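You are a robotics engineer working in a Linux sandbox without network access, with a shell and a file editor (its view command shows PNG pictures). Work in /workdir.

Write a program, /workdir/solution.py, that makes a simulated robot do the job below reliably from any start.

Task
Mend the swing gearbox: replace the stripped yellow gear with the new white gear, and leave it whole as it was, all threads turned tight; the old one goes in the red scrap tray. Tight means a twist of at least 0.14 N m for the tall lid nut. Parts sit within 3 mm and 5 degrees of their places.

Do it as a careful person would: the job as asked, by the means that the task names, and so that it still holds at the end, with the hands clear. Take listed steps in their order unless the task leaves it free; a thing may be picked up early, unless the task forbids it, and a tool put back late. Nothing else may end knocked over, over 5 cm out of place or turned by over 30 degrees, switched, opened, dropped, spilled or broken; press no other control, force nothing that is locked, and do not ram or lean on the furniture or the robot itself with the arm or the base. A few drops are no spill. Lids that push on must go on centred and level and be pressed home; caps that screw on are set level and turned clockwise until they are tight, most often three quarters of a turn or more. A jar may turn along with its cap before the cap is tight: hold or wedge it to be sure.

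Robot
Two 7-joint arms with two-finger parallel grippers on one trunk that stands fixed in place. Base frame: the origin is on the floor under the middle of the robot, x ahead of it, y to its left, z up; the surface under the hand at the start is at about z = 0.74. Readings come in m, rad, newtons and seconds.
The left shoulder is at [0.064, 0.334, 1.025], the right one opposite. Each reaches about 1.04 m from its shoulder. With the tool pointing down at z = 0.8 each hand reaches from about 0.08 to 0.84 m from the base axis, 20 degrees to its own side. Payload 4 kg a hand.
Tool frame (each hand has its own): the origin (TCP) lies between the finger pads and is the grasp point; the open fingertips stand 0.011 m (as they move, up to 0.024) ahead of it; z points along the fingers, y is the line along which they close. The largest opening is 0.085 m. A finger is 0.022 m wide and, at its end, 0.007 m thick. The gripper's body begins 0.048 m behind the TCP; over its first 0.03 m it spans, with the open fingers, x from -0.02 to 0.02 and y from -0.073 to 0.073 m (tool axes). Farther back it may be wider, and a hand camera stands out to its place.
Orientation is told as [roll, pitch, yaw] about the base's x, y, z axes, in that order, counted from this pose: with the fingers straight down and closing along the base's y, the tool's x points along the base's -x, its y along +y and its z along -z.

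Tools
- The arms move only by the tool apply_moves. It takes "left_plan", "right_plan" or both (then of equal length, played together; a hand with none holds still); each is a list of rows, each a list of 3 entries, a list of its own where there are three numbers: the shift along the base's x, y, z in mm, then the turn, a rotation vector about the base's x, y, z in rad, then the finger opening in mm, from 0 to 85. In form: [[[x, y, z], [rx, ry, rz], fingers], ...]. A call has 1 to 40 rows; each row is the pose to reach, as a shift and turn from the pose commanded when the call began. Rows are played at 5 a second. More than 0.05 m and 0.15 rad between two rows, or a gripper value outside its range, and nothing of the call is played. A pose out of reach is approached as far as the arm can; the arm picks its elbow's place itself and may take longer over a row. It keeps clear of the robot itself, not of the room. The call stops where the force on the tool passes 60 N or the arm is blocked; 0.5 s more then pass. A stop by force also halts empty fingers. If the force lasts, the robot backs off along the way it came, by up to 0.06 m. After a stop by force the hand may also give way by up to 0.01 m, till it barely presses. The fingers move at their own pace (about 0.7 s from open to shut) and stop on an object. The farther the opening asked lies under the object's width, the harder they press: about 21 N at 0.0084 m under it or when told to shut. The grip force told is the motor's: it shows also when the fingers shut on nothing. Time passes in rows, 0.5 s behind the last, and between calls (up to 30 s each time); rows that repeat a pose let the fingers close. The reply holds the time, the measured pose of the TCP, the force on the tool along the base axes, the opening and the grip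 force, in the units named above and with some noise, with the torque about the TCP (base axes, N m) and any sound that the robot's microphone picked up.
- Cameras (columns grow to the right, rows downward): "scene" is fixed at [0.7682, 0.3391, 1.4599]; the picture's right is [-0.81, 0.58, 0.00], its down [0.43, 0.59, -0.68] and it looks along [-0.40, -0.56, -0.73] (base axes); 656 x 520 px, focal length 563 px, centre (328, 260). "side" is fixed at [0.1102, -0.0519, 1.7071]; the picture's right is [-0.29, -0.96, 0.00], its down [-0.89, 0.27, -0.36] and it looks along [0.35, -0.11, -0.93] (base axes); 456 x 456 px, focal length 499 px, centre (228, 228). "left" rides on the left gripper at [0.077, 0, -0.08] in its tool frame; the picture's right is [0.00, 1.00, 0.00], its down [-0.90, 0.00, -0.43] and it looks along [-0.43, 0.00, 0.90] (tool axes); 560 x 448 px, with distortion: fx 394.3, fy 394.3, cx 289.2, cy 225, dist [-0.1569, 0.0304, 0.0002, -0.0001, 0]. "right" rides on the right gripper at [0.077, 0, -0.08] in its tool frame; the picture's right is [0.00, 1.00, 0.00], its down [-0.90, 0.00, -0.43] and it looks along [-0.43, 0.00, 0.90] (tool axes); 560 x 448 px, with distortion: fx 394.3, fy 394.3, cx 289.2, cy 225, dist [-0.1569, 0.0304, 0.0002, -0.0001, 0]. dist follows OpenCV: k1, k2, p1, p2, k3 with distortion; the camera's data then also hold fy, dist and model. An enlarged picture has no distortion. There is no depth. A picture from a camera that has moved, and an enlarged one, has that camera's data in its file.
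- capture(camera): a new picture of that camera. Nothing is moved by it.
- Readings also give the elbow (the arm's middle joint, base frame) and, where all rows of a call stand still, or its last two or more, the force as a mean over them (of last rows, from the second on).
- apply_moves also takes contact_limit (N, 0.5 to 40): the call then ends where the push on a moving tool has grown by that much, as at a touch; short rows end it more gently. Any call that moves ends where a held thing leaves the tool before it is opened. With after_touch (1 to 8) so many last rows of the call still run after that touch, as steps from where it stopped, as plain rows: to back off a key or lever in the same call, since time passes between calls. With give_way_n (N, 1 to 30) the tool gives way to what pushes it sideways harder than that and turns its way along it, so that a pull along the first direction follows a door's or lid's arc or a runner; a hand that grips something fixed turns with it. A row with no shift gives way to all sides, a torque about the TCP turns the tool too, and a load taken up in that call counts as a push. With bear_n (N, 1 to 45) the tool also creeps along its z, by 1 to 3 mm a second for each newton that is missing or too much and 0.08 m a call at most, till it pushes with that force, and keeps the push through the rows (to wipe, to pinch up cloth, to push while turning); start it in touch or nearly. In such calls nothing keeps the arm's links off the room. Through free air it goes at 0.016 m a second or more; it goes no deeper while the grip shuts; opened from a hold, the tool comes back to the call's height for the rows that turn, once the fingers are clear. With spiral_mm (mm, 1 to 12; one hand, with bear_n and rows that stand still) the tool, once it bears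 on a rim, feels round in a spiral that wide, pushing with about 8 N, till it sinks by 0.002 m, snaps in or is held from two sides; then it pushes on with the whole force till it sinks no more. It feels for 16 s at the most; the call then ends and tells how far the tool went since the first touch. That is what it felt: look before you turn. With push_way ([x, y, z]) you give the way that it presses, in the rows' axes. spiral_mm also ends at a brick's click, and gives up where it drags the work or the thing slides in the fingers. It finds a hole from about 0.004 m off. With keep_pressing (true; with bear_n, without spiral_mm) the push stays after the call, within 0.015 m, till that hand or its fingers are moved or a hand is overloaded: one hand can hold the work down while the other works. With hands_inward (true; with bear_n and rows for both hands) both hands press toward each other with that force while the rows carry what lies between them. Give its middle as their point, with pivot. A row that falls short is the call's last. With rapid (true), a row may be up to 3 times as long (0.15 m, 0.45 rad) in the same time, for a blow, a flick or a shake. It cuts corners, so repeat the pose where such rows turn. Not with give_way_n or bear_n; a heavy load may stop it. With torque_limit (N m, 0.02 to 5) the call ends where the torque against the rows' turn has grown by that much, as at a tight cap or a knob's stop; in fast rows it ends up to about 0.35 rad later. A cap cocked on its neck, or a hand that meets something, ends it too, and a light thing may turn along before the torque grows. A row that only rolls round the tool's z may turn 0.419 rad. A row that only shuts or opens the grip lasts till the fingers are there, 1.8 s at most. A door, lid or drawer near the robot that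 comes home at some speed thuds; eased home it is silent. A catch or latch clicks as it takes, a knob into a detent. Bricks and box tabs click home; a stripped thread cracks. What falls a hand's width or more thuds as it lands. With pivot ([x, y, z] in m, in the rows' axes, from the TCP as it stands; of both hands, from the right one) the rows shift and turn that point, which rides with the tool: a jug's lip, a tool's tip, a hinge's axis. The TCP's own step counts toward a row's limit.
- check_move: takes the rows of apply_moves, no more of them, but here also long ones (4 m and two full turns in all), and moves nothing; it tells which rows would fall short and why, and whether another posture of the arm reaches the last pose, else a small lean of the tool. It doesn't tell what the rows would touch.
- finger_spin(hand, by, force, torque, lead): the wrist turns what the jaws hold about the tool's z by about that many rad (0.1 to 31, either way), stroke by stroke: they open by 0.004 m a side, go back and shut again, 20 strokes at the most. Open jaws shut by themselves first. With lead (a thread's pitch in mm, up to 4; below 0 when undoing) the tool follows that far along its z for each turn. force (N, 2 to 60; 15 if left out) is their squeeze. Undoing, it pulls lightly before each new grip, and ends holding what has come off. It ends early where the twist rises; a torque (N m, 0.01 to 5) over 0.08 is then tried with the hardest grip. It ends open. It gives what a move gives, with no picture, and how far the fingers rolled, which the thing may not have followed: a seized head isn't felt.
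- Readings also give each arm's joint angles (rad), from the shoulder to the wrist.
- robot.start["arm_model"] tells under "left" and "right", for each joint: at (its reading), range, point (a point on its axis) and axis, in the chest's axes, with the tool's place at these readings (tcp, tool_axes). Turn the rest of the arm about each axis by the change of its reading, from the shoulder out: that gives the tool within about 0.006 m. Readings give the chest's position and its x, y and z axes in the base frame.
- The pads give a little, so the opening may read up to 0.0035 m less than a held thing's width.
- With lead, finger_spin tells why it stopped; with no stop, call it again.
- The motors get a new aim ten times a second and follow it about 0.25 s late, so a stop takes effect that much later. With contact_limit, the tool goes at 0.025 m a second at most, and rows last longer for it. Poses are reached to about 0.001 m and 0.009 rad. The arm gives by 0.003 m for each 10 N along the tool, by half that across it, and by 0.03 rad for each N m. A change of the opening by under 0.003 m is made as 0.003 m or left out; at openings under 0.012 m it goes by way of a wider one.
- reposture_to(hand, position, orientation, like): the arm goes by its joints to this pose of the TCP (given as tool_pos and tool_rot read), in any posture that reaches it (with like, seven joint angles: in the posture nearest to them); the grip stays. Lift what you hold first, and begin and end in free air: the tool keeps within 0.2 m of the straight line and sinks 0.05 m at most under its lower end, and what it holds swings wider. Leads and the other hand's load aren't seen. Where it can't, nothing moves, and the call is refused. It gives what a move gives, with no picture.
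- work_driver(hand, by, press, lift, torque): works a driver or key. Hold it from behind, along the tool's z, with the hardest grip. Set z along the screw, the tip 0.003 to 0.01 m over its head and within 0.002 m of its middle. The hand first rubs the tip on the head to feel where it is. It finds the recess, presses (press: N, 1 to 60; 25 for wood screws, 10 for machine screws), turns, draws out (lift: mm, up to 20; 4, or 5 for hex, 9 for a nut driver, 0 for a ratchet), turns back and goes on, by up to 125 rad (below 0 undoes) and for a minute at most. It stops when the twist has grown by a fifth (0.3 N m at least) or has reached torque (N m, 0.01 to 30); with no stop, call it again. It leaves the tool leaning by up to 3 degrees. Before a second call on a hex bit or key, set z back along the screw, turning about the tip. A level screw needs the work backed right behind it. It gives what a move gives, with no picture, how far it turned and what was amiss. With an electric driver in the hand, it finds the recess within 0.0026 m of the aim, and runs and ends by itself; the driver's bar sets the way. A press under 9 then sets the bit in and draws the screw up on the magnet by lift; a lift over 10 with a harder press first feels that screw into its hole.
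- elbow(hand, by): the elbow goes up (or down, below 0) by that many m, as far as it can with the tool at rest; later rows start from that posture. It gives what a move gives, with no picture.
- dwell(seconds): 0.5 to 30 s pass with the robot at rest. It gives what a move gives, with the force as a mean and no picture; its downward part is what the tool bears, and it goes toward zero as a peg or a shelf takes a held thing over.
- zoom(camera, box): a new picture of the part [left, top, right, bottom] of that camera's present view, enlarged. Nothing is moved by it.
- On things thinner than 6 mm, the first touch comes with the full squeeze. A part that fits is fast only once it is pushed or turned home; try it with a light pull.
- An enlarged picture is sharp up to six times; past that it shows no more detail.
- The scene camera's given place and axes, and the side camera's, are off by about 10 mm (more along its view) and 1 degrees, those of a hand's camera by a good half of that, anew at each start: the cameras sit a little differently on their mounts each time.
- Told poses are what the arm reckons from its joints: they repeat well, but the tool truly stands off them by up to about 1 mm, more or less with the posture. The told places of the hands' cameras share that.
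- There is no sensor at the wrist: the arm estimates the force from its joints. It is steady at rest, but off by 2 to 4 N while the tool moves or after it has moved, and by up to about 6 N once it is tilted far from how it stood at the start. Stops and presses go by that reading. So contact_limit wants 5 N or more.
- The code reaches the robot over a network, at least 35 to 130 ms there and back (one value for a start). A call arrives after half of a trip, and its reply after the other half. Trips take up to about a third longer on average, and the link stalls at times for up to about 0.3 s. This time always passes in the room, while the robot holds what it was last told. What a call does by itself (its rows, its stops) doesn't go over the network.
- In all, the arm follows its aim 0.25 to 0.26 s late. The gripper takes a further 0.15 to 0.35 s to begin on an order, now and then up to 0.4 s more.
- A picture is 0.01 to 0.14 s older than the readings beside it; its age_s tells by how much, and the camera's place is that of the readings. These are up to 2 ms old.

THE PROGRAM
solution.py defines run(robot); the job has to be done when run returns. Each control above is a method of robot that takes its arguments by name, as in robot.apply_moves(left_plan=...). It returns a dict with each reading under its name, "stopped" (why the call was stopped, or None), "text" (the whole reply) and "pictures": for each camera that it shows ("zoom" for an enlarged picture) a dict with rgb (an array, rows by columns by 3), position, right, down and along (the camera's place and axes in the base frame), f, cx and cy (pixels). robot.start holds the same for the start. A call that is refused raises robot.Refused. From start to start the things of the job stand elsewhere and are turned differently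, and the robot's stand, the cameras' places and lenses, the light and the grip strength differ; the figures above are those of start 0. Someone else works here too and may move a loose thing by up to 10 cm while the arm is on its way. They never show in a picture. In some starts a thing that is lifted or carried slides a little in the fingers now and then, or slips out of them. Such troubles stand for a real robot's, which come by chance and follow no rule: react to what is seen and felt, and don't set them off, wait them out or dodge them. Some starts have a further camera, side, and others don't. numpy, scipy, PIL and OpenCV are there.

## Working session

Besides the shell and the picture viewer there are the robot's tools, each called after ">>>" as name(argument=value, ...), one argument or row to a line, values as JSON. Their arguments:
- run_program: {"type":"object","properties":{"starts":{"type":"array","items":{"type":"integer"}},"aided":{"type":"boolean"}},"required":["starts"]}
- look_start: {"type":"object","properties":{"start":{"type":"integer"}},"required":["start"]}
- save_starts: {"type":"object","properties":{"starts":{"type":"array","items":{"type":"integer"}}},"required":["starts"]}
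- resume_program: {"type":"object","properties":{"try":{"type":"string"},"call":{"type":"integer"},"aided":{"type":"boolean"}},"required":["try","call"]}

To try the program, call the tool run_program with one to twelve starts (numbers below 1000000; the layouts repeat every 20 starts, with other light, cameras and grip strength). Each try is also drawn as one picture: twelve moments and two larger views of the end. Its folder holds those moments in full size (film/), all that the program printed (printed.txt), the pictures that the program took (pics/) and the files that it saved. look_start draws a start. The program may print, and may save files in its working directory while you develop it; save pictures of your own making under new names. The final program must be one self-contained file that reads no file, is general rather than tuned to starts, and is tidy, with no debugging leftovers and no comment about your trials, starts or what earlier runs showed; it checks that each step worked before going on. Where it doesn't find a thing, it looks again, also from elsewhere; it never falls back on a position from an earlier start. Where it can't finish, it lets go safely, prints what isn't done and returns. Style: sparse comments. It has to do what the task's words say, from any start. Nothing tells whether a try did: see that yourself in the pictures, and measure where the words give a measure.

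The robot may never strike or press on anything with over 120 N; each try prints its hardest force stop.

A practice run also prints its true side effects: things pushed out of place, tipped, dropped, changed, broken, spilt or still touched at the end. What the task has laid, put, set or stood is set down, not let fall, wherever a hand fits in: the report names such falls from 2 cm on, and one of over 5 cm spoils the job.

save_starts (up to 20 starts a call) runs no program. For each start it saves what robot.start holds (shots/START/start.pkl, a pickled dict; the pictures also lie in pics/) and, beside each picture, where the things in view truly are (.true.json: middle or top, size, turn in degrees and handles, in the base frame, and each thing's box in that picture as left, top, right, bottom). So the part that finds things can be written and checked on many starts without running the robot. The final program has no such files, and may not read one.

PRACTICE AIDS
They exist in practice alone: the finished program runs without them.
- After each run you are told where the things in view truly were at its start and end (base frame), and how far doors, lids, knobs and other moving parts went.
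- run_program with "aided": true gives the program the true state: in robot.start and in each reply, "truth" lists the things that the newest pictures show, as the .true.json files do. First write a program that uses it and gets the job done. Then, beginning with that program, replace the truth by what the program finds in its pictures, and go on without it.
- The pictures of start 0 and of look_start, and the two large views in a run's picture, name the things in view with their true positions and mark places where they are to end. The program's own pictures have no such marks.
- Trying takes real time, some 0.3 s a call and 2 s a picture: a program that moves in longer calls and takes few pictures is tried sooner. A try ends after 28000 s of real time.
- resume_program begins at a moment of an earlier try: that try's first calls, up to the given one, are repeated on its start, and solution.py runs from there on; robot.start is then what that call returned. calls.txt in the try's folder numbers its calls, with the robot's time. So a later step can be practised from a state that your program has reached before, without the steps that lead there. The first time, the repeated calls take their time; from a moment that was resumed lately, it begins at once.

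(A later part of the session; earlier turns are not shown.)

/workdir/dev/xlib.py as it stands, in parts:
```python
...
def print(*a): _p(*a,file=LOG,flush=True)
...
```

View /tmp/m.png

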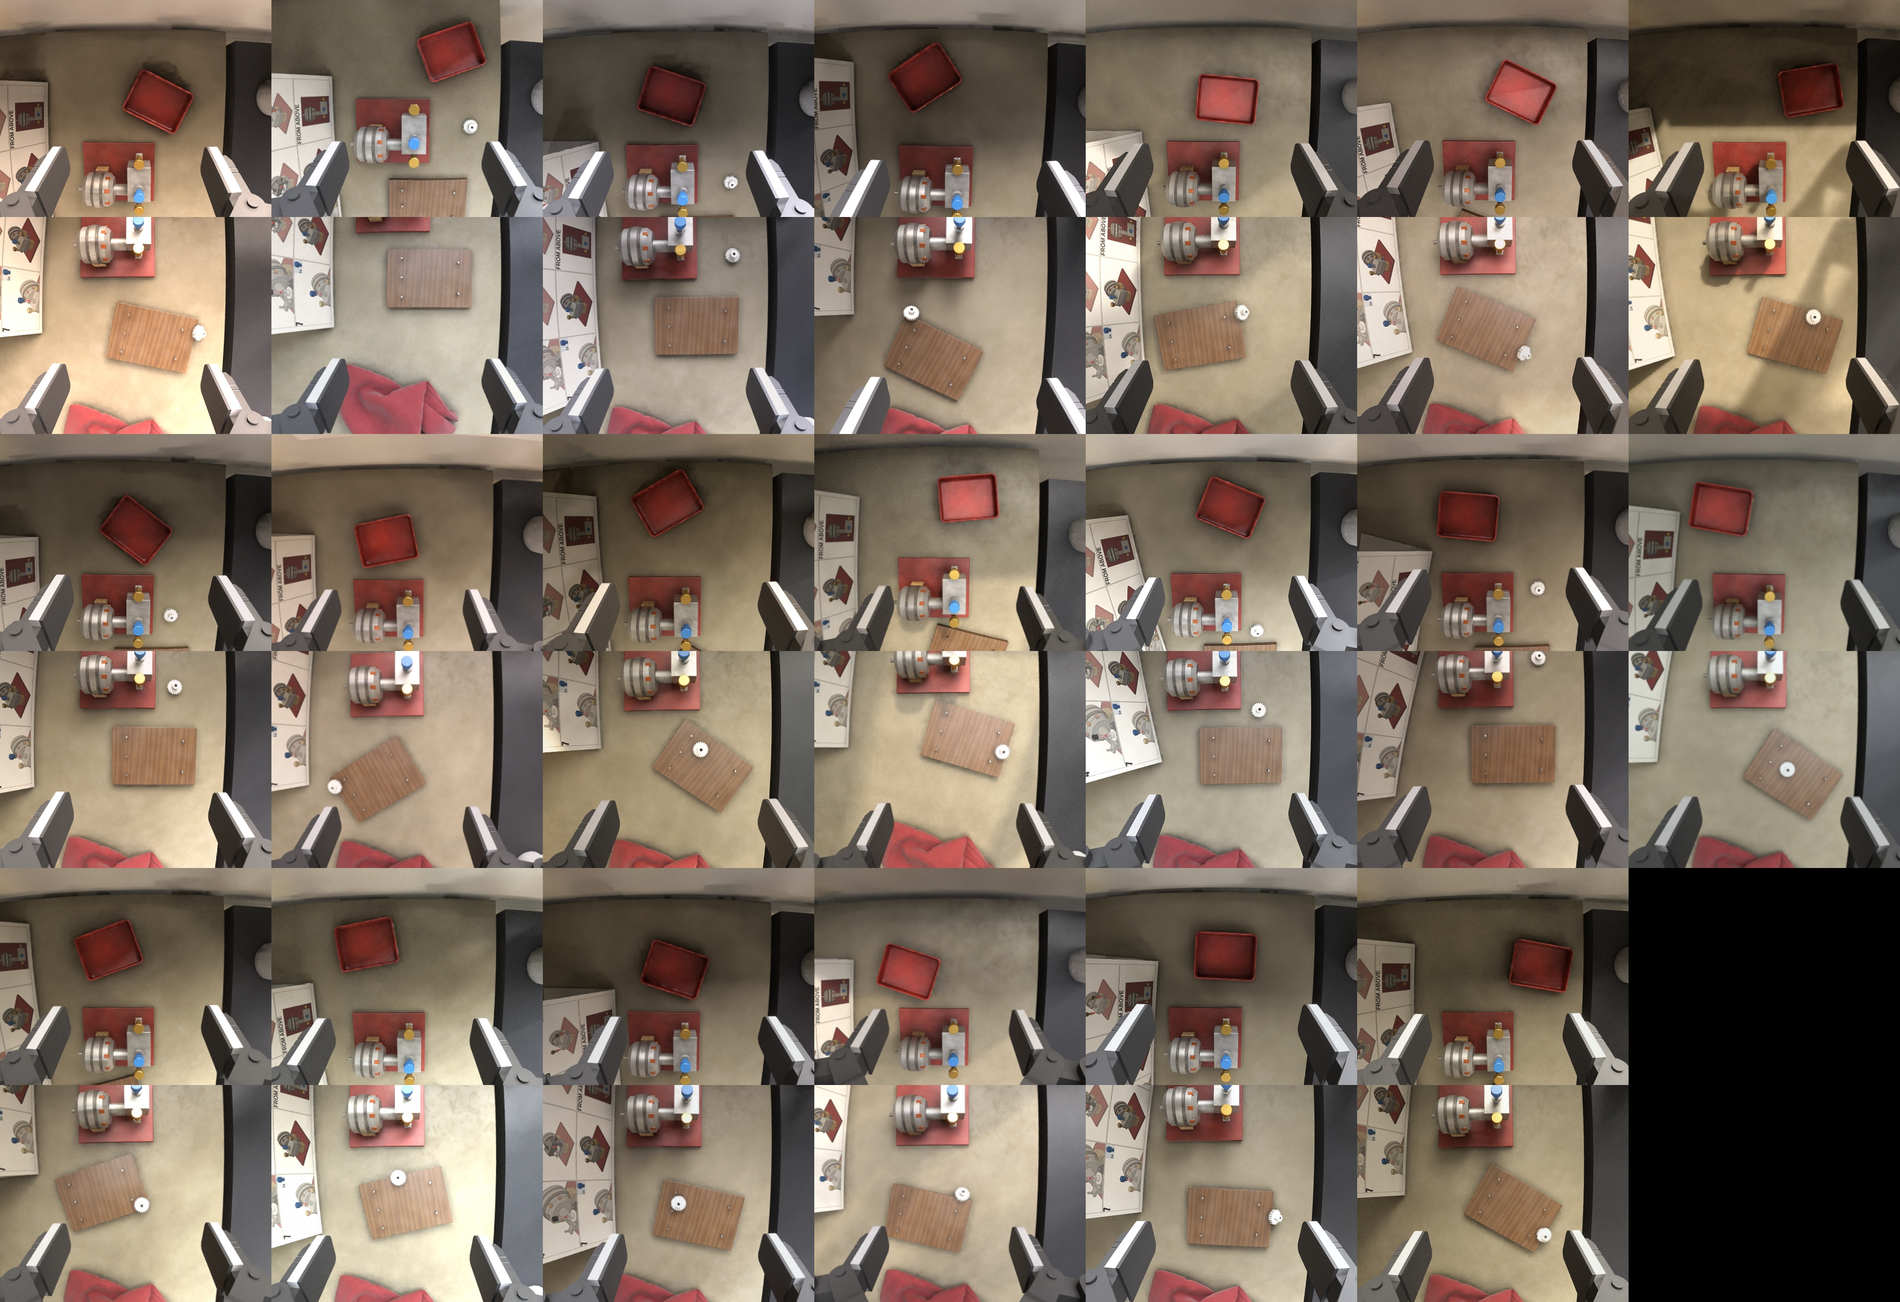

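```bash
cd /workdir; python - <<'E'
import pickle,glob,numpy as np
from PIL import Image
np.set_printoptions(precision=4,suppress=True,linewidth=160)
fs=sorted(glob.glob('runs/02[123]_*/cal.pkl'))
ims=[]; allm=[]
for f in fs:
    D,T=pickle.load(open(f,'rb'))
    for i in (3,4): ims.append(D[i]['pic']['rgb'][72:372,130:430])
    m=[np.r_[(d['pic']['position']-d['p'])@d['R']*1000,(np.array([d['pic']['right'],d['pic']['down'],d['pic']['along']])@d['R']).ravel()] for d in D]
    allm+=m
    print(f[5:16],np.mean(m,0)[:3],np.std(m,0)[:3],D[0]['pic']['f'],D[0]['pic']['dist'][:2], D[0]['pic']['cx'], T['new white gear'].get('tilt'))
print(np.mean(allm,0),np.std(allm,0))
print({k:v for k,v in D[0]['pic'].items() if k!='rgb'}); print({k:v for k,v in D[3]['pic'].items() if k!='rgb'}); print(T['new white gear'])
M=np.vstack([np.hstack(ims[i:i+8]) for i in range(0,40,8)])
Image.fromarray(M).resize((1800,M.shape[0]*1800//M.shape[1]),Image.LANCZOS).save('/tmp/m.png')
E
```

```text
021_start4/ [ 76.9788  -0.0426 -80.6284] [0.236  0.1231 0.1816] 394.3 [-0.1569  0.0304] 289.2 37
021_start5/ [ 76.9578  -0.0622 -80.3538] [0.1948 0.118  0.127 ] 394.3 [-0.1569  0.0304] 289.2 0
022_start20 [ 76.9764  -0.0878 -80.4144] [0.2756 0.1565 0.1867] 394.3 [-0.1569  0.0304] 289.2 0
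022_start21 [ 76.8935  -0.0749 -80.4477] [0.2061 0.1645 0.1805] 394.3 [-0.1569  0.0304] 289.2 36
022_start22 [ 76.9608   0.008  -80.4017] [0.1298 0.1989 0.1867] 394.3 [-0.1569  0.0304] 289.2 38
022_start23 [ 77.0279   0.0457 -80.346 ] [0.1906 0.2036 0.1718] 394.3 [-0.1569  0.0304] 289.2 41
022_start26 [ 76.9009  -0.0233 -80.3573] [0.2668 0.2088 0.1687] 394.3 [-0.1569  0.0304] 289.2 0
022_start27 [ 76.9446   0.1478 -80.4278] [0.2768 0.203  0.1397] 394.3 [-0.1569  0.0304] 289.2 0
022_start28 [ 77.1102   0.2066 -80.3627] [0.2342 0.2307 0.1191] 394.3 [-0.1569  0.0304] 289.2 0
022_start29 [ 76.9372   0.0427 -80.3961] [0.2108 0.2202 0.1012] 394.3 [-0.1569  0.0304] 289.2 0
022_start30 [ 77.0972  -0.0993 -80.3066] [0.1489 0.2305 0.2239] 394.3 [-0.1569  0.0304] 289.2 0
023_start31 [ 77.1191   0.0613 -80.3078] [0.301  0.1709 0.2233] 394.3 [-0.1569  0.0304] 289.2 0
023_start32 [ 82.2593  -0.0863 -77.9468] [0.1557 0.2167 0.1799] 394.3 [-0.1569  0.0304] 289.2 0
023_start33 [ 76.9374  -0.0959 -80.6065] [0.1928 0.2132 0.1404] 394.3 [-0.1569  0.0304] 289.2 0
023_start34 [ 77.0087   0.2169 -80.4666] [0.2773 0.194  0.1911] 394.3 [-0.1569  0.0304] 289.2 0
023_start35 [ 77.0114   0.2376 -80.4156] [0.1328 0.2461 0.1799] 394.3 [-0.1569  0.0304] 289.2 0
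023_start36 [ 77.1154  -0.0265 -80.5122] [0.2538 0.2202 0.1942] 394.3 [-0.1569  0.0304] 289.2 0
023_start37 [ 75.1779  -0.2389 -76.9844] [0.2788 0.2181 0.1699] 394.3 [-0.1569  0.0304] 289.2 31
023_start38 [ 79.8876  -0.114  -79.109 ] [0.278  0.2451 0.1514] 394.3 [-0.1569  0.0304] 289.2 36
023_start39 [ 76.9376  -0.0402 -80.4334] [0.1792 0.1387 0.145 ] 394.3 [-0.1569  0.0304] 289.2 0
[ 77.312   -0.0013 -80.0612  -0.       1.      -0.0001  -0.9027  -0.0001  -0.4303  -0.4303   0.0001   0.9027] [1.3873 0.2335 0.9429 0.0012 0.     0.0011 0.0005 0.0014 0.001  0.001  0.001  0.0005]
{'position': array([ 0.3902, -0.3416,  1.1783]), 'right': array([-1.    ,  0.0015,  0.003 ]), 'down': array([0.0017, 0.9954, 0.0957]), 'along': array([-0.0028,  0.0957, -0.9954]), 'f': 394.3, 'cx': 289.2, 'cy': 225.0, 'fy': 394.3, 'dist': array([-0.1569,  0.0304,  0.0002, -0.0001,  0.    ]), 'model': 'radial', 'age_s': 0.035}
{'position': array([0.2861, 0.0469, 0.997 ]), 'right': array([-1.    ,  0.0006,  0.0016]), 'down': array([0.0011, 0.9421, 0.3353]), 'along': array([-0.0013,  0.3353, -0.9421]), 'f': 1556.0, 'cx': 284.7, 'cy': 218.6, 'age_s': 0.026}
{'name': 'new white gear', 'centre': [0.286, 0.131, 0.762], 'size': [0.031, 0.031, 0.02], 'yaw': -124.0, 'tilt': 0, 'foot_top_z': [0.752, 0.772]}
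```

View /tmp/m.png

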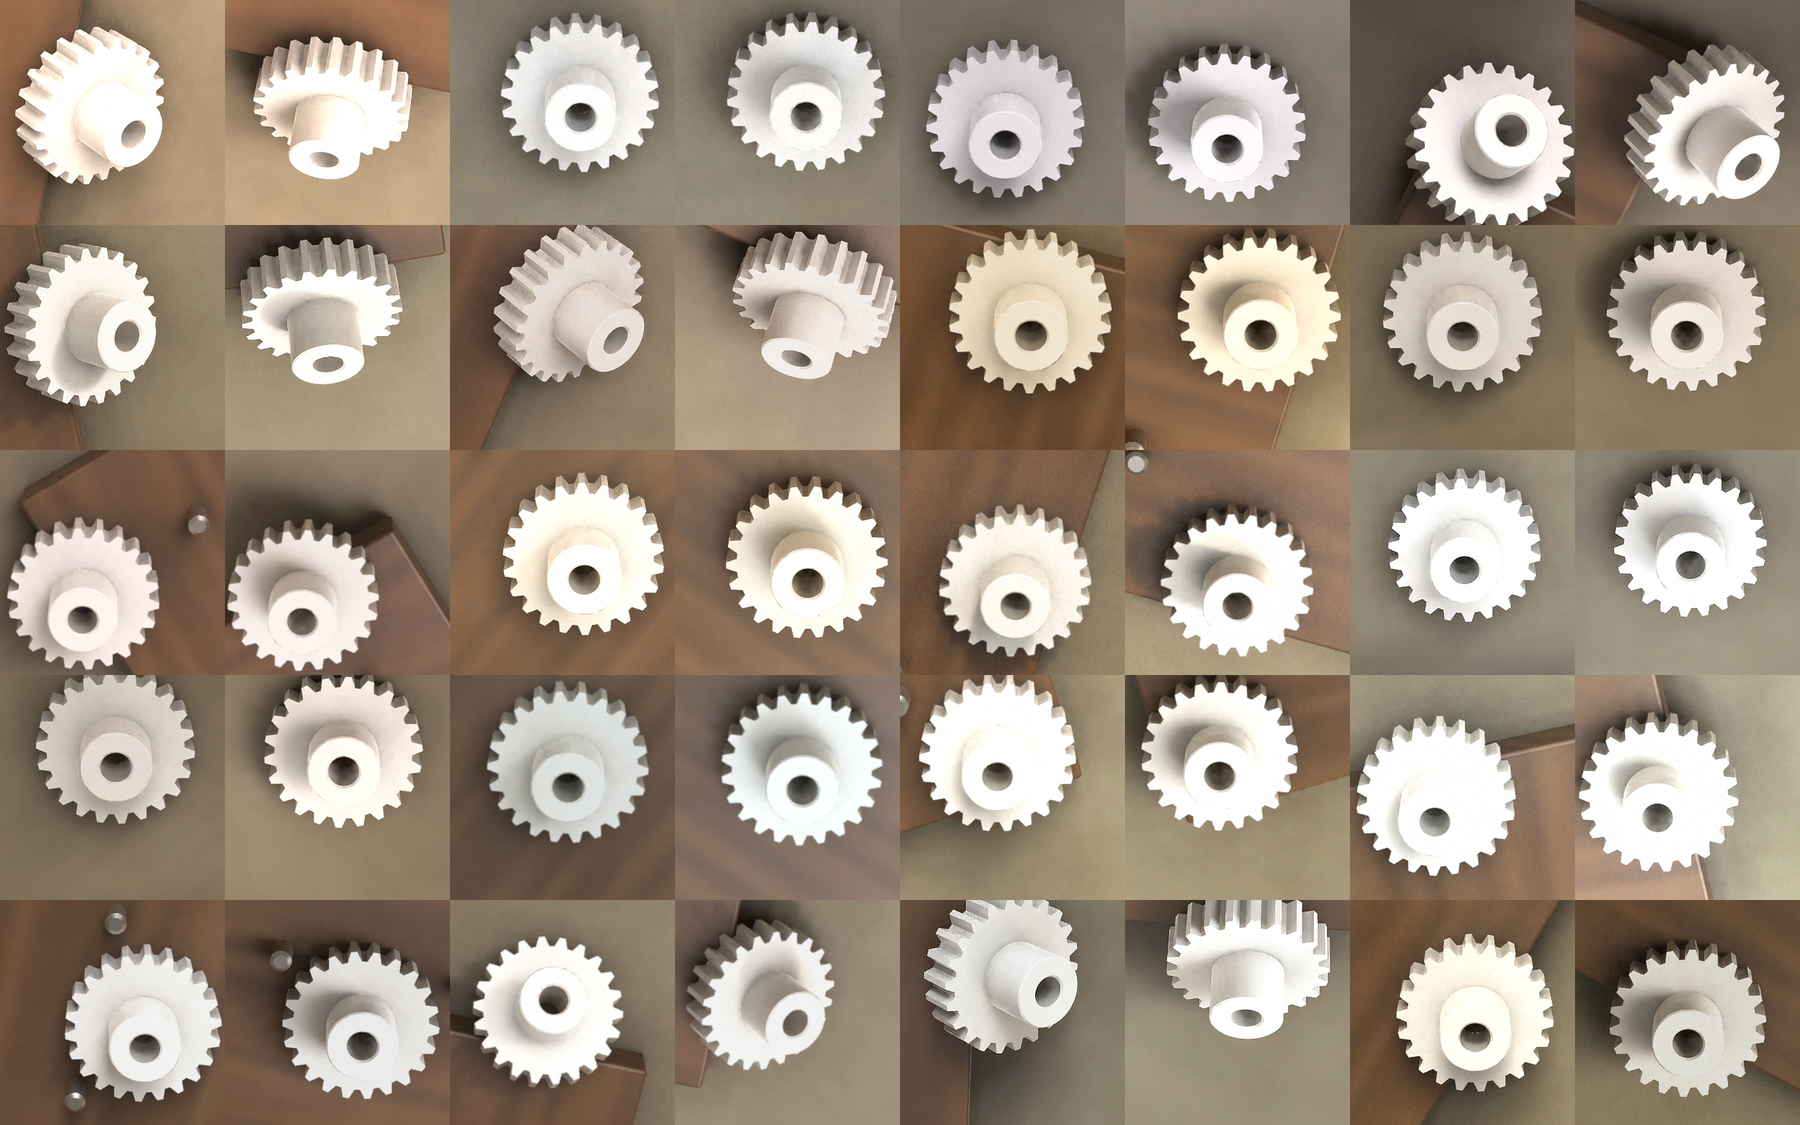

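```bash
cd /workdir
python - <<'E'
import pickle,glob,numpy as np
from PIL import Image
ims=[]
for f in ['runs/022_start26/cal.pkl','runs/023_start36/cal.pkl']:
    D,T=pickle.load(open(f,'rb'))
    for i in range(5,11): ims.append(D[i]['pic']['rgb'])
M=np.vstack([np.hstack(ims[i:i+3]) for i in range(0,12,3)])
Image.fromarray(M).save('/tmp/m.png')
E
```

```text
(no output)
```

View /tmp/m.png

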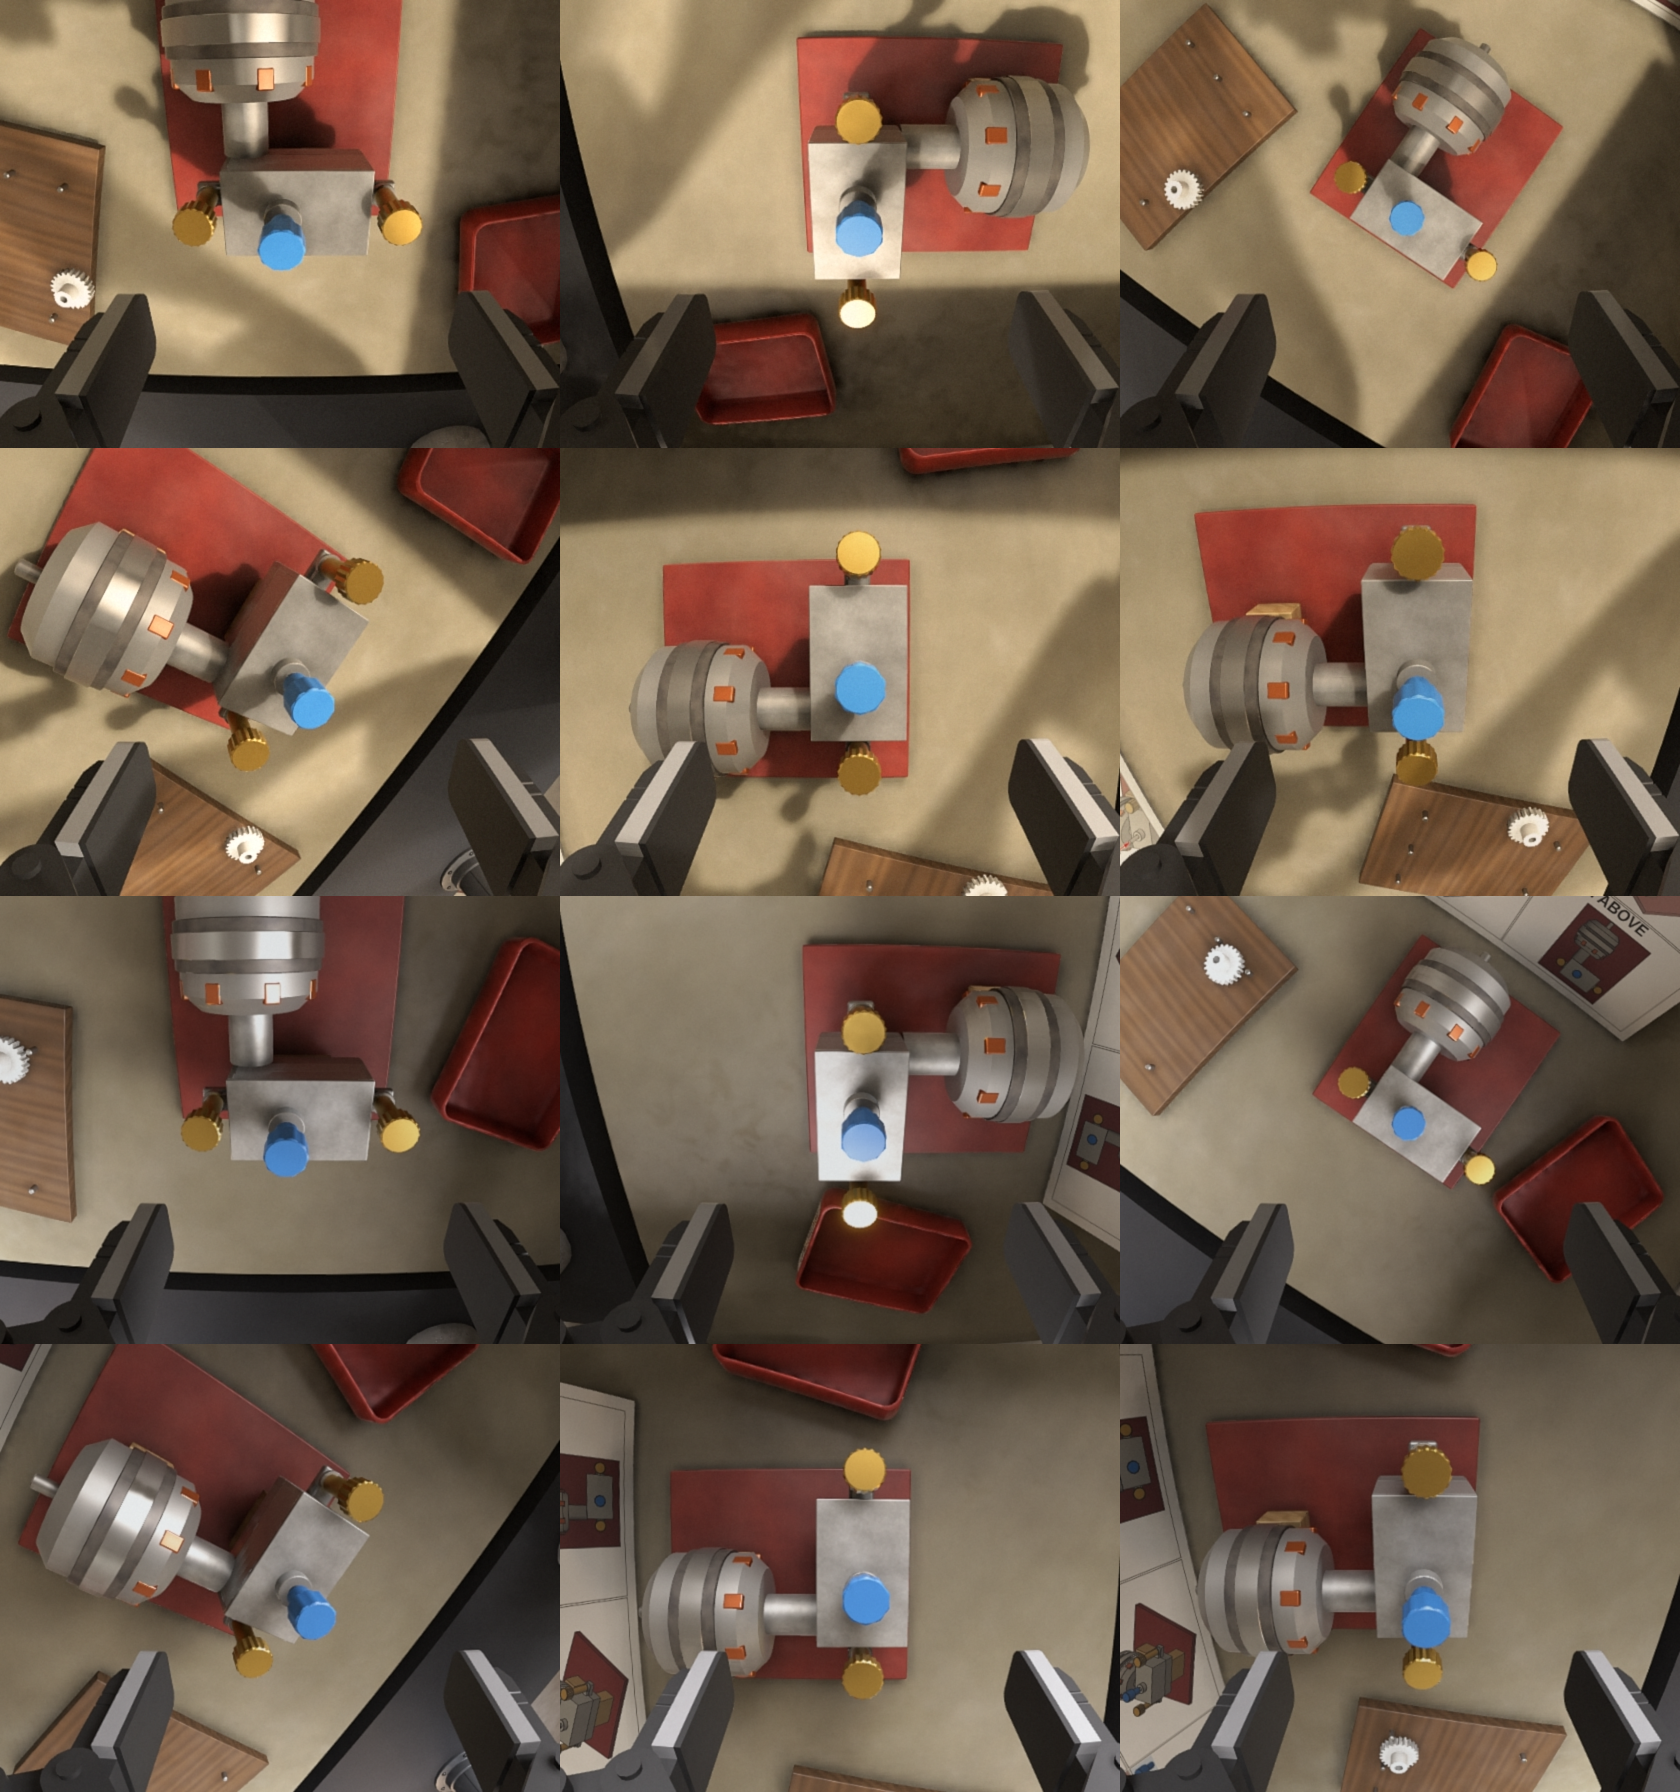

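```bash
mkdir -p /workdir/src; cd /workdir; cat > src/a_core.py <<'E'
"""Replace the stripped gear of the swing gearbox with the right arm and its hand camera.

Lengths are in mm, poses are 4 x 4 matrices in the base frame.
"""
from collections import namedtuple
from dataclasses import dataclass

import cv2
import numpy as np
from scipy.spatial.transform import Rotation

PI = np.pi
UP = np.array([0.0, 0.0, 1.0])


class Trouble(Exception):
    """A step did not work and could not be put right."""


# ---------------------------------------------------------------- poses

def pose(place=(0, 0, 0), turn=(0, 0, 0)):
    T = np.eye(4)
    T[:3, :3] = Rotation.from_rotvec(turn).as_matrix()
    T[:3, 3] = place
    return T


def spun(angle):
    return pose(turn=UP * angle)


def raised(T, height):
    return pose(UP * height) @ T


def placed(T, place):
    return pose(np.asarray(place) - T[:3, 3]) @ T


def inverse(T):
    return np.linalg.inv(T)


def mapped(T, points):
    return np.asarray(points, float) @ T[:3, :3].T + T[:3, 3]


def rotvec(T):
    return Rotation.from_matrix(T[:3, :3]).as_rotvec()


def heading(T):
    return np.arctan2(T[1, 0] - T[0, 1], T[0, 0] + T[1, 1])


def lean(T):
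    return np.arccos(np.clip(T[2, 2], -1, 1))


def gap(A, B):
    return np.linalg.norm(A[:3, 3] - B[:3, 3])


def wrap(angle, period=2 * PI):
    return (angle + period / 2) % period - period / 2


def level(angle):
    return np.array([np.cos(angle), np.sin(angle), 0.0])


# ---------------------------------------------------------------- shapes

# Styles: 'sharp' shows all edges, 'round' rims and silhouettes, 'line' a flat outline, 'mask' only hides.
Prism = namedtuple('Prism', 'corners z0 z1 style')


def disc(radius, z0, z1, x=0.0, y=0.0, style='round', sides=32):
    angles = np.arange(sides) * 2 * PI / sides
    return Prism(np.c_[np.cos(angles), np.sin(angles)] * radius + [x, y], z0, z1, style)


def ring(radius, z, x=0.0, y=0.0):
    return disc(radius, z, z, x, y, 'line')


def block(x0, x1, y0, y1, z0, z1, style='sharp'):
    return Prism(np.array([[x0, y0], [x1, y0], [x1, y1], [x0, y1]], float), z0, z1, style)


def shifted(prisms, x, y, z):
    return [Prism(p.corners + [x, y], p.z0 + z, p.z1 + z, p.style) for p in prisms]


class Shape:
    """A union of convex prisms along z, sampled along its edges."""

    def __init__(self, prisms, step=1.0):
        self.prisms, self.hulls, rows = prisms, [], []

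        def sample(a, b, faces=np.zeros(6)):
            length = np.linalg.norm(b - a)
            count = max(1, int(length / step + 0.37))
            rows.extend(np.r_[a + (b - a) * (i + 0.5) / count, (b - a) / length, faces] for i in range(count))

        for corners, z0, z1, style in prisms:
            sides = np.roll(corners, -1, axis=0) - corners
            normals = np.c_[sides[:, 1], -sides[:, 0], np.zeros(len(sides))] / np.hypot(*sides.T)[:, None]
            if style != 'line':
                self.hulls.append((np.vstack([normals, UP, -UP]), np.r_[(normals[:, :2] * corners).sum(1), z1, -z0]))
            for i, corner in enumerate(corners if style != 'mask' else []):
                for z in {z0, z1}:
                    sample(np.r_[corner, z], np.r_[corner + sides[i], z])
                if style != 'line':
                    sample(np.r_[corner, z0], np.r_[corner, z1], np.r_[normals[i - 1], normals[i]] * (style == 'round'))
        self.points, self.tangents, self.before, self.after = np.split(np.reshape(rows, (-1, 12)), 4, axis=1)

    def hides(self, points, eye):
        hidden = np.zeros(len(points), bool)
        for normals, offsets in self.hulls:
            outside = points @ normals.T - offsets + 0.15
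            rate = (eye - points) @ normals.T + 1e-9
            crossing = -outside / rate
            hidden |= np.where(rate < 0, crossing, 0).max(1).clip(0) < np.where(rate > 0, crossing, 1).min(1).clip(None, 1)
        return hidden

    def seen_from(self, eye):
        sight = eye - self.points
        index = np.flatnonzero((sight * self.before).sum(1) * (sight * self.after).sum(1) <= 0)
        return index[~self.hides(self.points[index], eye)]


def tip_reach(opening):
    """How far the fingertips stand ahead of the TCP."""
    return np.interp(opening, [0, 20, 40, 62, 85], [24.3, 23.5, 21.5, 17.5, 11.0])


def fingers(opening):
    half, tip = opening / 2, tip_reach(opening)
    boxes = [(12.0, half - 0.3, half + 9, tip - 42, tip + 1), (15.0, half + 5, half + 16, tip - 42, tip - 6),
             (21.0, half - 4, half + 45, -70, tip - 36)]
    return Shape([block(-x, x, *sorted((side * y0, side * y1)), z0, z1, 'mask')
                  for x, y0, y1, z0, z1 in boxes for side in (-1, 1)])


# ---------------------------------------------------------------- pictures

def told_camera(picture):
    u, _, vt = np.linalg.svd(np.array([picture['right'], picture['down'], picture['along']]).T)
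    T = pose(np.array(picture['position']) * 1000)
    T[:3, :3] = u @ vt
    return T


class View:
    """A picture of the hand camera. `fix` is the error of the camera's mount, `screens` what hides the scene."""

    def __init__(self, picture, fix, screens=()):
        self.rgb = np.asarray(picture['rgb'], np.float32)
        self.smooth = cv2.GaussianBlur(self.rgb, (0, 0), 0.8)
        self.focal, self.centre = picture['f'], np.array([picture['cx'], picture['cy']])
        self.lens = np.array(picture.get('dist', np.zeros(5)), float)
        self.told, self.fix, self.screens = told_camera(picture), fix, list(screens)

    @property
    def camera(self):
        return self.told @ self.fix

    @property
    def eye(self):
        return self.camera[:3, 3]

    def pixels(self, local):
        x, y = (local[..., :2] / local[..., 2:].clip(1)).clip(-1.5, 1.5).T
        k1, k2, p1, p2, k3 = self.lens
        r2 = x * x + y * y
        gain = 1 + r2 * (k1 + r2 * (k2 + r2 * k3))
        return self.centre + self.focal * np.array([x * gain + 2 * p1 * x * y + p2 * (r2 + 2 * x * x),
                                                    y * gain + p1 * (r2 + 2 * y * y) + 2 * p2 * x * y]).T

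    def project(self, points):
        return self.pixels(mapped(inverse(self.camera), points))

    def inside(self, uv):
        return ((uv > 4) & (uv < np.array(self.rgb.shape[1::-1]) - 5)).all(-1)

    def clear(self, points, others=()):
        free = self.inside(self.project(points))
        for shape, T in self.screens + list(others):
            index, back = np.flatnonzero(free), inverse(T)
            free[index] = ~shape.hides(mapped(back, points[index]), mapped(back, self.eye))
        return free

    def scale(self, point):
        return self.focal / np.linalg.norm(point - self.eye)

    def onto(self, points, z):
        """Where the lines of sight through these points meet the level z."""
        return self.eye + (points - self.eye) * (z - self.eye[2]) / (points[..., 2:] - self.eye[2])

    def read(self, uv, image=None):
        uv = uv.astype(np.float32)
        return cv2.remap(self.smooth if image is None else image, uv[..., 0], uv[..., 1], cv2.INTER_CUBIC,
                         borderMode=cv2.BORDER_REPLICATE)

    def plan(self, centre, cells, cell):
        """The picture redrawn on a level grid round `centre`, the grid, and where it is in view."""
        steps = np.arange(-cells, cells + 1) * cell
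        grid = centre + np.dstack([*np.meshgrid(steps, steps), np.zeros((len(steps),) * 2)])
        uv = self.project(grid)
        image = cv2.GaussianBlur(self.rgb, (0, 0), max(0.6, 0.5 * cell * self.scale(centre)))
        return self.read(uv, image), grid, self.inside(uv)

    def edges(self, shape, T, others=()):
        """Visible edge points in the shape's frame, with their pixels and normals in the picture."""
        index = shape.seen_from(mapped(inverse(T), self.eye))
        index = index[self.clear(mapped(T, shape.points[index]), others)]
        points = shape.points[index]
        uv = self.project(mapped(T, points))
        along = self.project(mapped(T, points + 0.1 * shape.tangents[index])) - uv
        return points, uv, along[:, ::-1] * [1, -1] / (np.hypot(*along.T)[:, None] + 1e-9)

    def nearest_edges(self, uv, normals, reach):
        """Offsets along the normals to the likeliest edges, and their contrast."""
        steps = np.arange(-reach - 1, reach + 1.01, 0.5)
        lines = uv[:, None] + steps[:, None] * normals[:, None]
        along = normals[:, None, ::-1] * [1.2, -1.2]
        profile = (self.read(lines - along) + self.read(lines) + self.read(lines + along)) / 3
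        slope = np.linalg.norm(profile[:, 2:] - profile[:, :-2], axis=2)
        low, mid, high, steps = slope[:, :-2], slope[:, 1:-1], slope[:, 2:], steps[2:-2]
        peaks = (mid >= low) & (mid > high)
        best = np.arange(len(uv)), np.argmax(peaks * np.sqrt(mid) * np.exp(-1.4 * (steps / reach) ** 2), axis=1)
        curve = np.minimum(low[best] - 2 * mid[best] + high[best], -1e-6)
        return steps[best[1]] + 0.25 * np.clip((low[best] - high[best]) / curve, -1, 1), mid[best] * peaks[best]


def directions(image, floor=3.0):
    """Edge direction at doubled angle, near unit length wherever there is a distinct edge."""
    gx, gy = (cv2.Sobel(image, cv2.CV_32F, *order, scale=1 / 8) for order in ((1, 0), (0, 1)))
    xx, yy, xy = (gx * gx).sum(2), (gy * gy).sum(2), (gx * gy).sum(2)
    return np.dstack([xx - yy, 2 * xy]) / (xx + yy + floor ** 2 + 3 * np.median(xx + yy))[..., None]


def doubled(normals):
    angle = 2 * np.arctan2(normals[:, 1], normals[:, 0])
    return np.c_[np.cos(angle), np.sin(angle)].astype(np.float32)


def scan(shape, poses, views, reach, cell, others=()):
    """Slide each pose sideways by up to `reach` to where its edges match best; best poses first."""
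    centre = np.mean([mapped(T, shape.points.mean(0)) for T in poses], axis=0)
    slide = int(reach / cell)
    scores = np.zeros((len(poses), 2 * slide + 1, 2 * slide + 1), np.float32)
    for view in views:
        outlines = []
        for T in poses:
            index = shape.seen_from(mapped(inverse(T), view.eye))
            points = view.onto(mapped(T, shape.points[index]), centre[2])
            along = view.onto(mapped(T, shape.points[index] + 0.1 * shape.tangents[index]), centre[2]) - points
            outlines.append((np.rint((points - centre)[:, :2] / cell).astype(int), -doubled(along)))
        half = max(np.abs(cells).max() for cells, _ in outlines)
        image, _, seen = view.plan(centre, half + slide, cell)
        field = cv2.GaussianBlur(directions(image) * seen[..., None], (0, 0), 0.8)
        for score, (cells, weights) in zip(scores, outlines):
            template = np.zeros((2 * half + 1, 2 * half + 1, 2), np.float32)
            np.add.at(template, tuple(cells.T[::-1] + half), weights / len(cells))
            score += cv2.matchTemplate(field, template, cv2.TM_CCORR)
    found = []
    for i in np.argsort(-scores.max((1, 2))):
        row, column = np.unravel_index(scores[i].argmax(), scores[i].shape)
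        found.append(pose(np.array([column - slide, row - slide, 0]) * cell) @ poses[i])
    return found


Match = namedtuple('Match', 'pose score')
NO_MATCH = Match(None, 0.0)


def fit(shape, start, views, slack, reaches=(2, 1.2, 0.8, 0.5, 0.4), others=(), mount_slack=None):
    """Refine a pose on the edges in the views; the score is the share of edges that were found.

    `slack` tells how far the pose may stray along and about its own axes. With `mount_slack` the
    views' common mount error is refined too.
    """
    spread = np.r_[slack, () if mount_slack is None else mount_slack]
    x, first_fix, tiny = np.zeros(len(spread)), views[0].fix, 1e-4
    nudges = [pose(step[:3], step[3:]) for step in np.eye(6) * tiny]
    T = start
    for reach in np.repeat(reaches, 2):
        system, pull, found, total = np.diag(spread ** -2.0), -x / spread ** 2, 0.0, 0
        for view in views:
            points, uv, normals = view.edges(shape, T, others)
            if len(points) < 8:
                continue
            scale = view.scale(mapped(T, points.mean(0)))
            span = max(2.0, reach * scale)
            offsets, contrast = view.nearest_edges(uv, normals, span)
            distinct = np.clip((contrast - 3) / 10, 0, 1)
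            weights = distinct / (1 + (offsets / (0.35 * span)) ** 2) ** 2
            chain = inverse(view.camera) @ T
            chains = [chain @ N for N in nudges] + [inverse(N) @ chain for N in nudges[:len(x) - 6]]
            J = np.array([((view.pixels(mapped(C, points)) - uv) * normals).sum(1) for C in chains]) / tiny
            weighted = J * weights * 40 / len(points) / (0.15 * span) ** 2
            system += weighted @ J.T
            pull += weighted @ offsets
            found += (distinct * (np.abs(offsets) < 0.4 * span)).sum()
            total += len(points)
        x += np.linalg.solve(system, pull)
        T = start @ pose(x[:3], x[3:6])
        for view in views if len(x) > 6 else ():
            view.fix = first_fix @ pose(x[6:9], x[9:])
    return Match(T, found / max(total, 0.1 * len(shape.points), 1))
E
cat > dev/ds.py <<'E'
import pickle,glob,sys,numpy as np
from PIL import Image
np.set_printoptions(precision=3,suppress=True,linewidth=170)
def load(names=('a_core','b_models')):
    g={}
    src=''.join(open(f'/workdir/src/{n}.py').read()+'\n' for n in names)
    import types; m=types.ModuleType('sol'); sys.modules['sol']=m
    open('/tmp/sol_cat.py','w').write(src)
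    exec(compile(src,'/tmp/sol_cat.py','exec'),m.__dict__); return m.__dict__
def sets(pat='02[123]_*'):
    for f in sorted(glob.glob(f'/workdir/runs/{pat}/cal.pkl')):
        D,T=pickle.load(open(f,'rb')); yield f.split('/')[-2],D,T
def toolT(d):
    T=np.eye(4); T[:3,:3]=d['R']; T[:3,3]=d['p']*1000; return T
def draw(v,bodies,scale=2,others=(),crop=None):
    import cv2
    im=cv2.resize(v.rgb.astype(np.uint8),None,fx=scale,fy=scale,interpolation=cv2.INTER_CUBIC); al=[]
    for shape,T in bodies:
        pts,uv,n=v.edges(shape,T,others)
        if not len(uv): continue
        al.append(uv)
        span=max(2,0.4*v.scale(T[:3,3])); o,c=v.nearest_edges(uv,n,span)
        for p,oo,cc in zip(uv,o,c):
            cv2.circle(im,tuple(int(round(c)) for c in (p+.5)*scale-.5),1,(0,255,0) if abs(oo)<.4*span and cc>8 else (255,0,255),-1)
    if crop and al:
        uv=np.vstack(al)*scale; c=(uv.min(0)+uv.max(0))/2; h=max((uv.max(0)-uv.min(0)).max()/2+20,40)
        M=np.array([[crop/2/h,0,crop/2-c[0]*crop/2/h],[0,crop/2/h,crop/2-c[1]*crop/2/h]])
        im=cv2.warpAffine(im,M,(crop,crop),flags=cv2.INTER_AREA)
    return im
def sheet(ims,cols,width=1700,out='/tmp/m.png'):
    h=max(i.shape[0] for i in ims); w=max(i.shape[1] for i in ims); rows=-(-len(ims)//cols)
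    M=np.zeros((rows*h,cols*w,3),np.uint8)
    for k,i in enumerate(ims): M[k//cols*h:k//cols*h+i.shape[0],k%cols*w:k%cols*w+i.shape[1]]=i
    I=Image.fromarray(M)
    if I.width>width: I=I.resize((width,I.height*width//I.width),Image.LANCZOS)
    I.save(out)
def dims_fit(g,make,d0,dsig,cases,spans=(0.6,0.5,0.4,0.4)):
    """cases: list of (pose, slack, views, others[, mountslack]); joint GN over dims with per-case nuisance (Schur)"""
    d=np.array(d0,float); pose,mapped,inverse=g['pose'],g['mapped'],g['inverse']
    nud=[pose(s[:3],s[3:]) for s in np.eye(6)*1e-4]
    for reach in spans:
        sh=make(d); alt=[make(d+np.eye(len(d))[i]*1e-4) for i in range(len(d))]
        A=np.diag(np.array(dsig,float)**-2); b=(np.array(d0)-d)/np.array(dsig)**2; sc=[]
        for c in cases:
            ms=c.get('mount')
            m=g['fit'](sh,c['pose'],c['views'],c['slack'],(reach*1.5,reach),c.get('others',()),ms); T=m.pose; sc.append(m.score); c['fit']=T
            sp=np.r_[c['slack'],() if ms is None else ms]; n=len(sp)
            dx=inverse(c['pose'])@T; x=np.r_[dx[:3,3],g['rotvec'](dx),np.zeros(n-6)]
            H=np.zeros((n+len(d),)*2); H[:n,:n]=np.diag(sp**-2.); r=np.zeros(n+len(d)); r[:n]=-x/sp**2
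            for v in c['views']:
                idx=sh.seen_from(mapped(inverse(T),v.eye)); idx=idx[v.clear(mapped(T,sh.points[idx]),c.get('others',()))]
                if len(idx)<8: continue
                pts,uv,nr=v.edges(sh,T,c.get('others',()))
                span=max(2,reach*v.scale(mapped(T,pts.mean(0)))); o,con=v.nearest_edges(uv,nr,span)
                w=np.clip((con-3)/10,0,1)/(1+(o/(.35*span))**2)**2*40/len(pts)/(.15*span)**2
                ch=inverse(v.camera)@T
                U=[v.pixels(mapped(ch@N,pts)) for N in nud]+[v.pixels(mapped(inverse(N)@ch,pts)) for N in nud[:n-6]]+[v.pixels(mapped(ch,a.points[idx])) if len(a.points)==len(sh.points) else uv for a in alt]
                J=np.array([((u-uv)*nr).sum(1) for u in U])/1e-4
                H+=(J*w)@J.T; r+=(J*w)@o
            K=H[n:,:n]@np.linalg.inv(H[:n,:n]); A+=H[n:,n:]-K@H[:n,n:]; b+=r[n:]-K@r[:n]
        d+=np.linalg.solve(A,b)
    return d,np.sqrt(np.diag(np.linalg.inv(A))),np.array(sc)
E
cat > dev/t4.py <<'E'
import sys,time; sys.path.insert(0,'/workdir/dev')
from ds import *
g=load(['a_core']); globals().update(g)
names='hw y0 y1 zl ztop rk zk0 zk1 rn zn0 zn1 yn1 yn2 px0 px1 py0 py1 pz rb zb'.split()
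d0=[23,-44,30,58,88,9.7,112,124,9.7,92,102,42,-56,-36,134,-72,78,8,8.7,95]
ds=[.5,.5,.5,.1,1,.5,1,.3,.5,1,.3,.3,.3,1,1,1,1,1,1,1]
def make(d):
    hw,y0,y1,zl,zt,rk,zk0,zk1,rn,zn0,zn1,yn1,yn2,px0,px1,py0,py1,pz,rb,zb=d
    return Shape([block(-hw,hw,y0,y1,zl,zt),disc(rk,zk0,zk1),disc(rn,zn0,zn1,0,yn1),disc(rn,zn0,zn1,0,yn2),block(px0,px1,py0,py1,0,pz),disc(rb,zt,zb),
      block(-22,22,-43,29,8,zl,'mask'),block(45,128,-22,58,8,111,'mask'),block(20,50,6,30,55,85,'mask'),disc(6,95,zk0,style='mask'),disc(6.5,8,zn0,0,yn1,'mask'),disc(6.5,8,zn0,0,yn2,'mask')],2.5)
sh=make(d0); cases=[]; ims=[]
for name,D,T in sets():
    V=[View(d['pic'],np.eye(4),[(fingers(d['w']*1000),toolT(d))]) for d in D if d['tag']=='cal']
    c=np.array(T['blue swing knob']['centre'])*1000; P=pose([c[0],c[1],740])
    t=time.time(); m=fit(sh,P,V,[3,3,1,.003,.003,.02],(8,6,4,3,2,1.2,.8),mount_slack=[6,6,6,.015,.015,.015])
    print(name,'%.2f %.1fs'%(m.score,time.time()-t),m.pose[:3,3]-P[:3,3],rotvec(m.pose),V[0].fix[:3,3],rotvec(V[0].fix))
    cases.append(dict(pose=P,slack=[3,3,1,.003,.003,.02],views=V,mount=[6,6,6,.015,.015,.015]))
    if name[-2:] in('26','36'): ims+=[draw(V[i],[(sh,m.pose)]) for i in (0,3)]
sheet(ims,2)
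d,sd,sc=dims_fit(g,make,d0,ds,cases)
print({n:(round(a,2),round(b,2)) for n,a,b in zip(names,d.tolist(),sd.tolist())}); print(sc)
for c in cases: print(c['fit'][:3,3]-c['pose'][:3,3],rotvec(c['fit']))
E
time python dev/t4.py
```

```text
021_start4 0.81 0.6s [ 0.06   0.748 -0.027] [ 0.003 -0.002  0.002] [ 4.082 -0.793 -2.931] [-0.001 -0.005 -0.   ]
021_start5 0.79 0.6s [-0.118  0.336 -0.213] [ 0.002 -0.001 -0.01 ] [-0.828  2.391 -1.247] [-0.002 -0.011  0.006]
022_start20 0.77 0.5s [-0.406  0.662 -0.032] [0.002 0.    0.008] [ 1.803 -2.458 -1.38 ] [0.003 0.005 0.002]
022_start21 0.30 0.6s [-0.439  0.617 -2.348] [-0.003 -0.002  0.04 ] [-7.352 -2.31   7.528] [ 0.002  0.013 -0.047]
022_start22 0.79 0.5s [-0.461  0.176 -0.598] [0.    0.001 0.003] [1.451 1.907 3.733] [-0.004  0.008 -0.   ]
022_start23 0.75 0.5s [-0.657 -0.497 -0.082] [-0.004  0.001 -0.012] [-2.993  3.948  2.925] [-0.004 -0.004  0.014]
022_start26 0.75 0.6s [-0.272 -0.005 -0.324] [ 0.001  0.002 -0.005] [-3.455  4.272  6.747] [ 0.002 -0.001  0.01 ]
022_start27 0.79 0.5s [0.29  0.105 0.04 ] [ 0.001 -0.002  0.003] [-1.915  3.037  0.434] [-0.004  0.008 -0.008]
022_start28 0.09 0.6s [ 0.166 -0.779  1.413] [-0.004 -0.002  0.015] [-0.373  3.916 -1.426] [ 0.017  0.008 -0.003]
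022_start29 0.75 0.5s [-0.054 -0.292  0.262] [ 0.     0.001 -0.001] [-3.301 -0.197  3.351] [0.    0.001 0.008]
022_start30 0.69 0.5s [ 0.188 -0.084 -0.816] [ 0.     0.001 -0.016] [  0.335  -6.417 -10.647] [-0.003 -0.001  0.01 ]
023_start31 0.80 0.5s [ 0.493  0.078 -0.678] [ 0.003 -0.001 -0.002] [ 0.979 -1.959 -9.435] [-0.019 -0.005  0.014]
023_start32 0.15 0.5s [ 0.598 -1.384 -0.735] [-0.003 -0.002  0.033] [-4.726  2.099 -7.484] [ 0.012  0.023 -0.023]
023_start33 0.72 0.5s [-0.519 -0.886 -0.773] [-0.001  0.002 -0.009] [-1.394 -0.248  4.468] [-0.014 -0.001  0.001]
023_start34 0.76 0.6s [-0.124  0.239 -0.068] [ 0.002 -0.    -0.003] [ 2.587  3.351 -3.226] [-0.013  0.005  0.01 ]
023_start35 0.81 0.6s [ 0.436  0.132 -0.263] [ 0.003 -0.002  0.   ] [ 6.273 -1.686  0.608] [ 0.004 -0.001  0.004]
023_start36 0.74 0.5s [ 0.196  0.839 -0.801] [ 0.002 -0.003 -0.   ] [-7.104 -1.255 -2.211] [ 0.005  0.005 -0.004]
023_start37 0.73 0.5s [ 0.464 -0.44  -0.362] [-0.     0.    -0.002] [  5.008  -0.852 -18.05 ] [-0.011 -0.006 -0.001]
023_start38 0.22 0.5s [ 1.102 -0.634 -0.265] [-0.003 -0.007  0.021] [-4.192 -4.437  1.821] [-0.031  0.019 -0.019]
023_start39 0.78 0.5s [-0.19   1.171  0.525] [ 0.002 -0.001  0.006] [ 1.189  1.473 -3.453] [ 0.01  -0.006  0.007]
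{'hw': (22.97, 0.02), 'y0': (-44.17, 0.05), 'y1': (29.94, 0.04), 'zl': (57.97, 0.09), 'ztop': (87.88, 0.11), 'rk': (9.77, 0.01), 'zk0': (112.44, 0.14), 'zk1': (123.93, 0.13), 'rn': (9.7, 0.01), 'zn0': (91.37, 0.13), 'zn1': (101.89, 0.12), 'yn1': (42.17, 0.05), 'yn2': (-56.19, 0.06), 'px0': (-36.14, 0.05), 'px1': (134.41, 0.15), 'py0': (-72.05, 0.09), 'py1': (78.36, 0.09), 'pz': (7.51, 0.16), 'rb': (8.97, 0.02), 'zb': (94.85, 0.14)}
[0.799 0.786 0.748 0.247 0.803 0.738 0.755 0.804 0.079 0.804 0.669 0.813 0.109 0.657 0.782 0.826 0.733 0.739 0.145 0.639]
[0.035 0.609 0.277] [ 0.002 -0.001  0.001]
[-0.067  0.203  0.001] [ 0.    -0.001 -0.009]
[-0.418  0.424  0.338] [0.001 0.001 0.006]
[-0.019  0.111  0.152] [ 0.     0.    -0.001]
[-0.421  0.047 -0.323] [-0.001  0.001  0.003]
[-0.147  0.296  0.495] [ 0.003 -0.003 -0.002]
[-0.26  -0.1   -0.025] [-0.001  0.002 -0.004]
[0.233 0.025 0.231] [-0.    -0.002  0.002]
[-0.092 -0.106  0.028] [-0.001  0.     0.008]
[-0.013 -0.257  0.03 ] [-0.     0.001 -0.003]
[ 0.2   -0.029 -0.518] [ 0.     0.001 -0.012]
[ 0.488 -0.003 -0.55 ] [ 0.001 -0.002 -0.003]
[ 0.148 -0.3   -0.036] [-0.002 -0.001  0.002]
[-0.313 -0.591 -0.348] [-0.     0.001 -0.005]
[-0.098  0.169  0.077] [ 0.001 -0.001 -0.002]
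[ 0.443  0.032 -0.182] [ 0.001 -0.002  0.   ]
[ 0.166  0.693 -0.711] [ 0.002 -0.002 -0.002]
[ 0.469 -0.235 -0.025] [ 0.    -0.    -0.004]
[ 0.119 -0.106 -0.022] [ 0.    -0.001  0.007]
[-0.171  0.92   0.857] [ 0.003 -0.     0.005]
real	0m31.537s
user	0m30.308s
sys	0m1.041s
```

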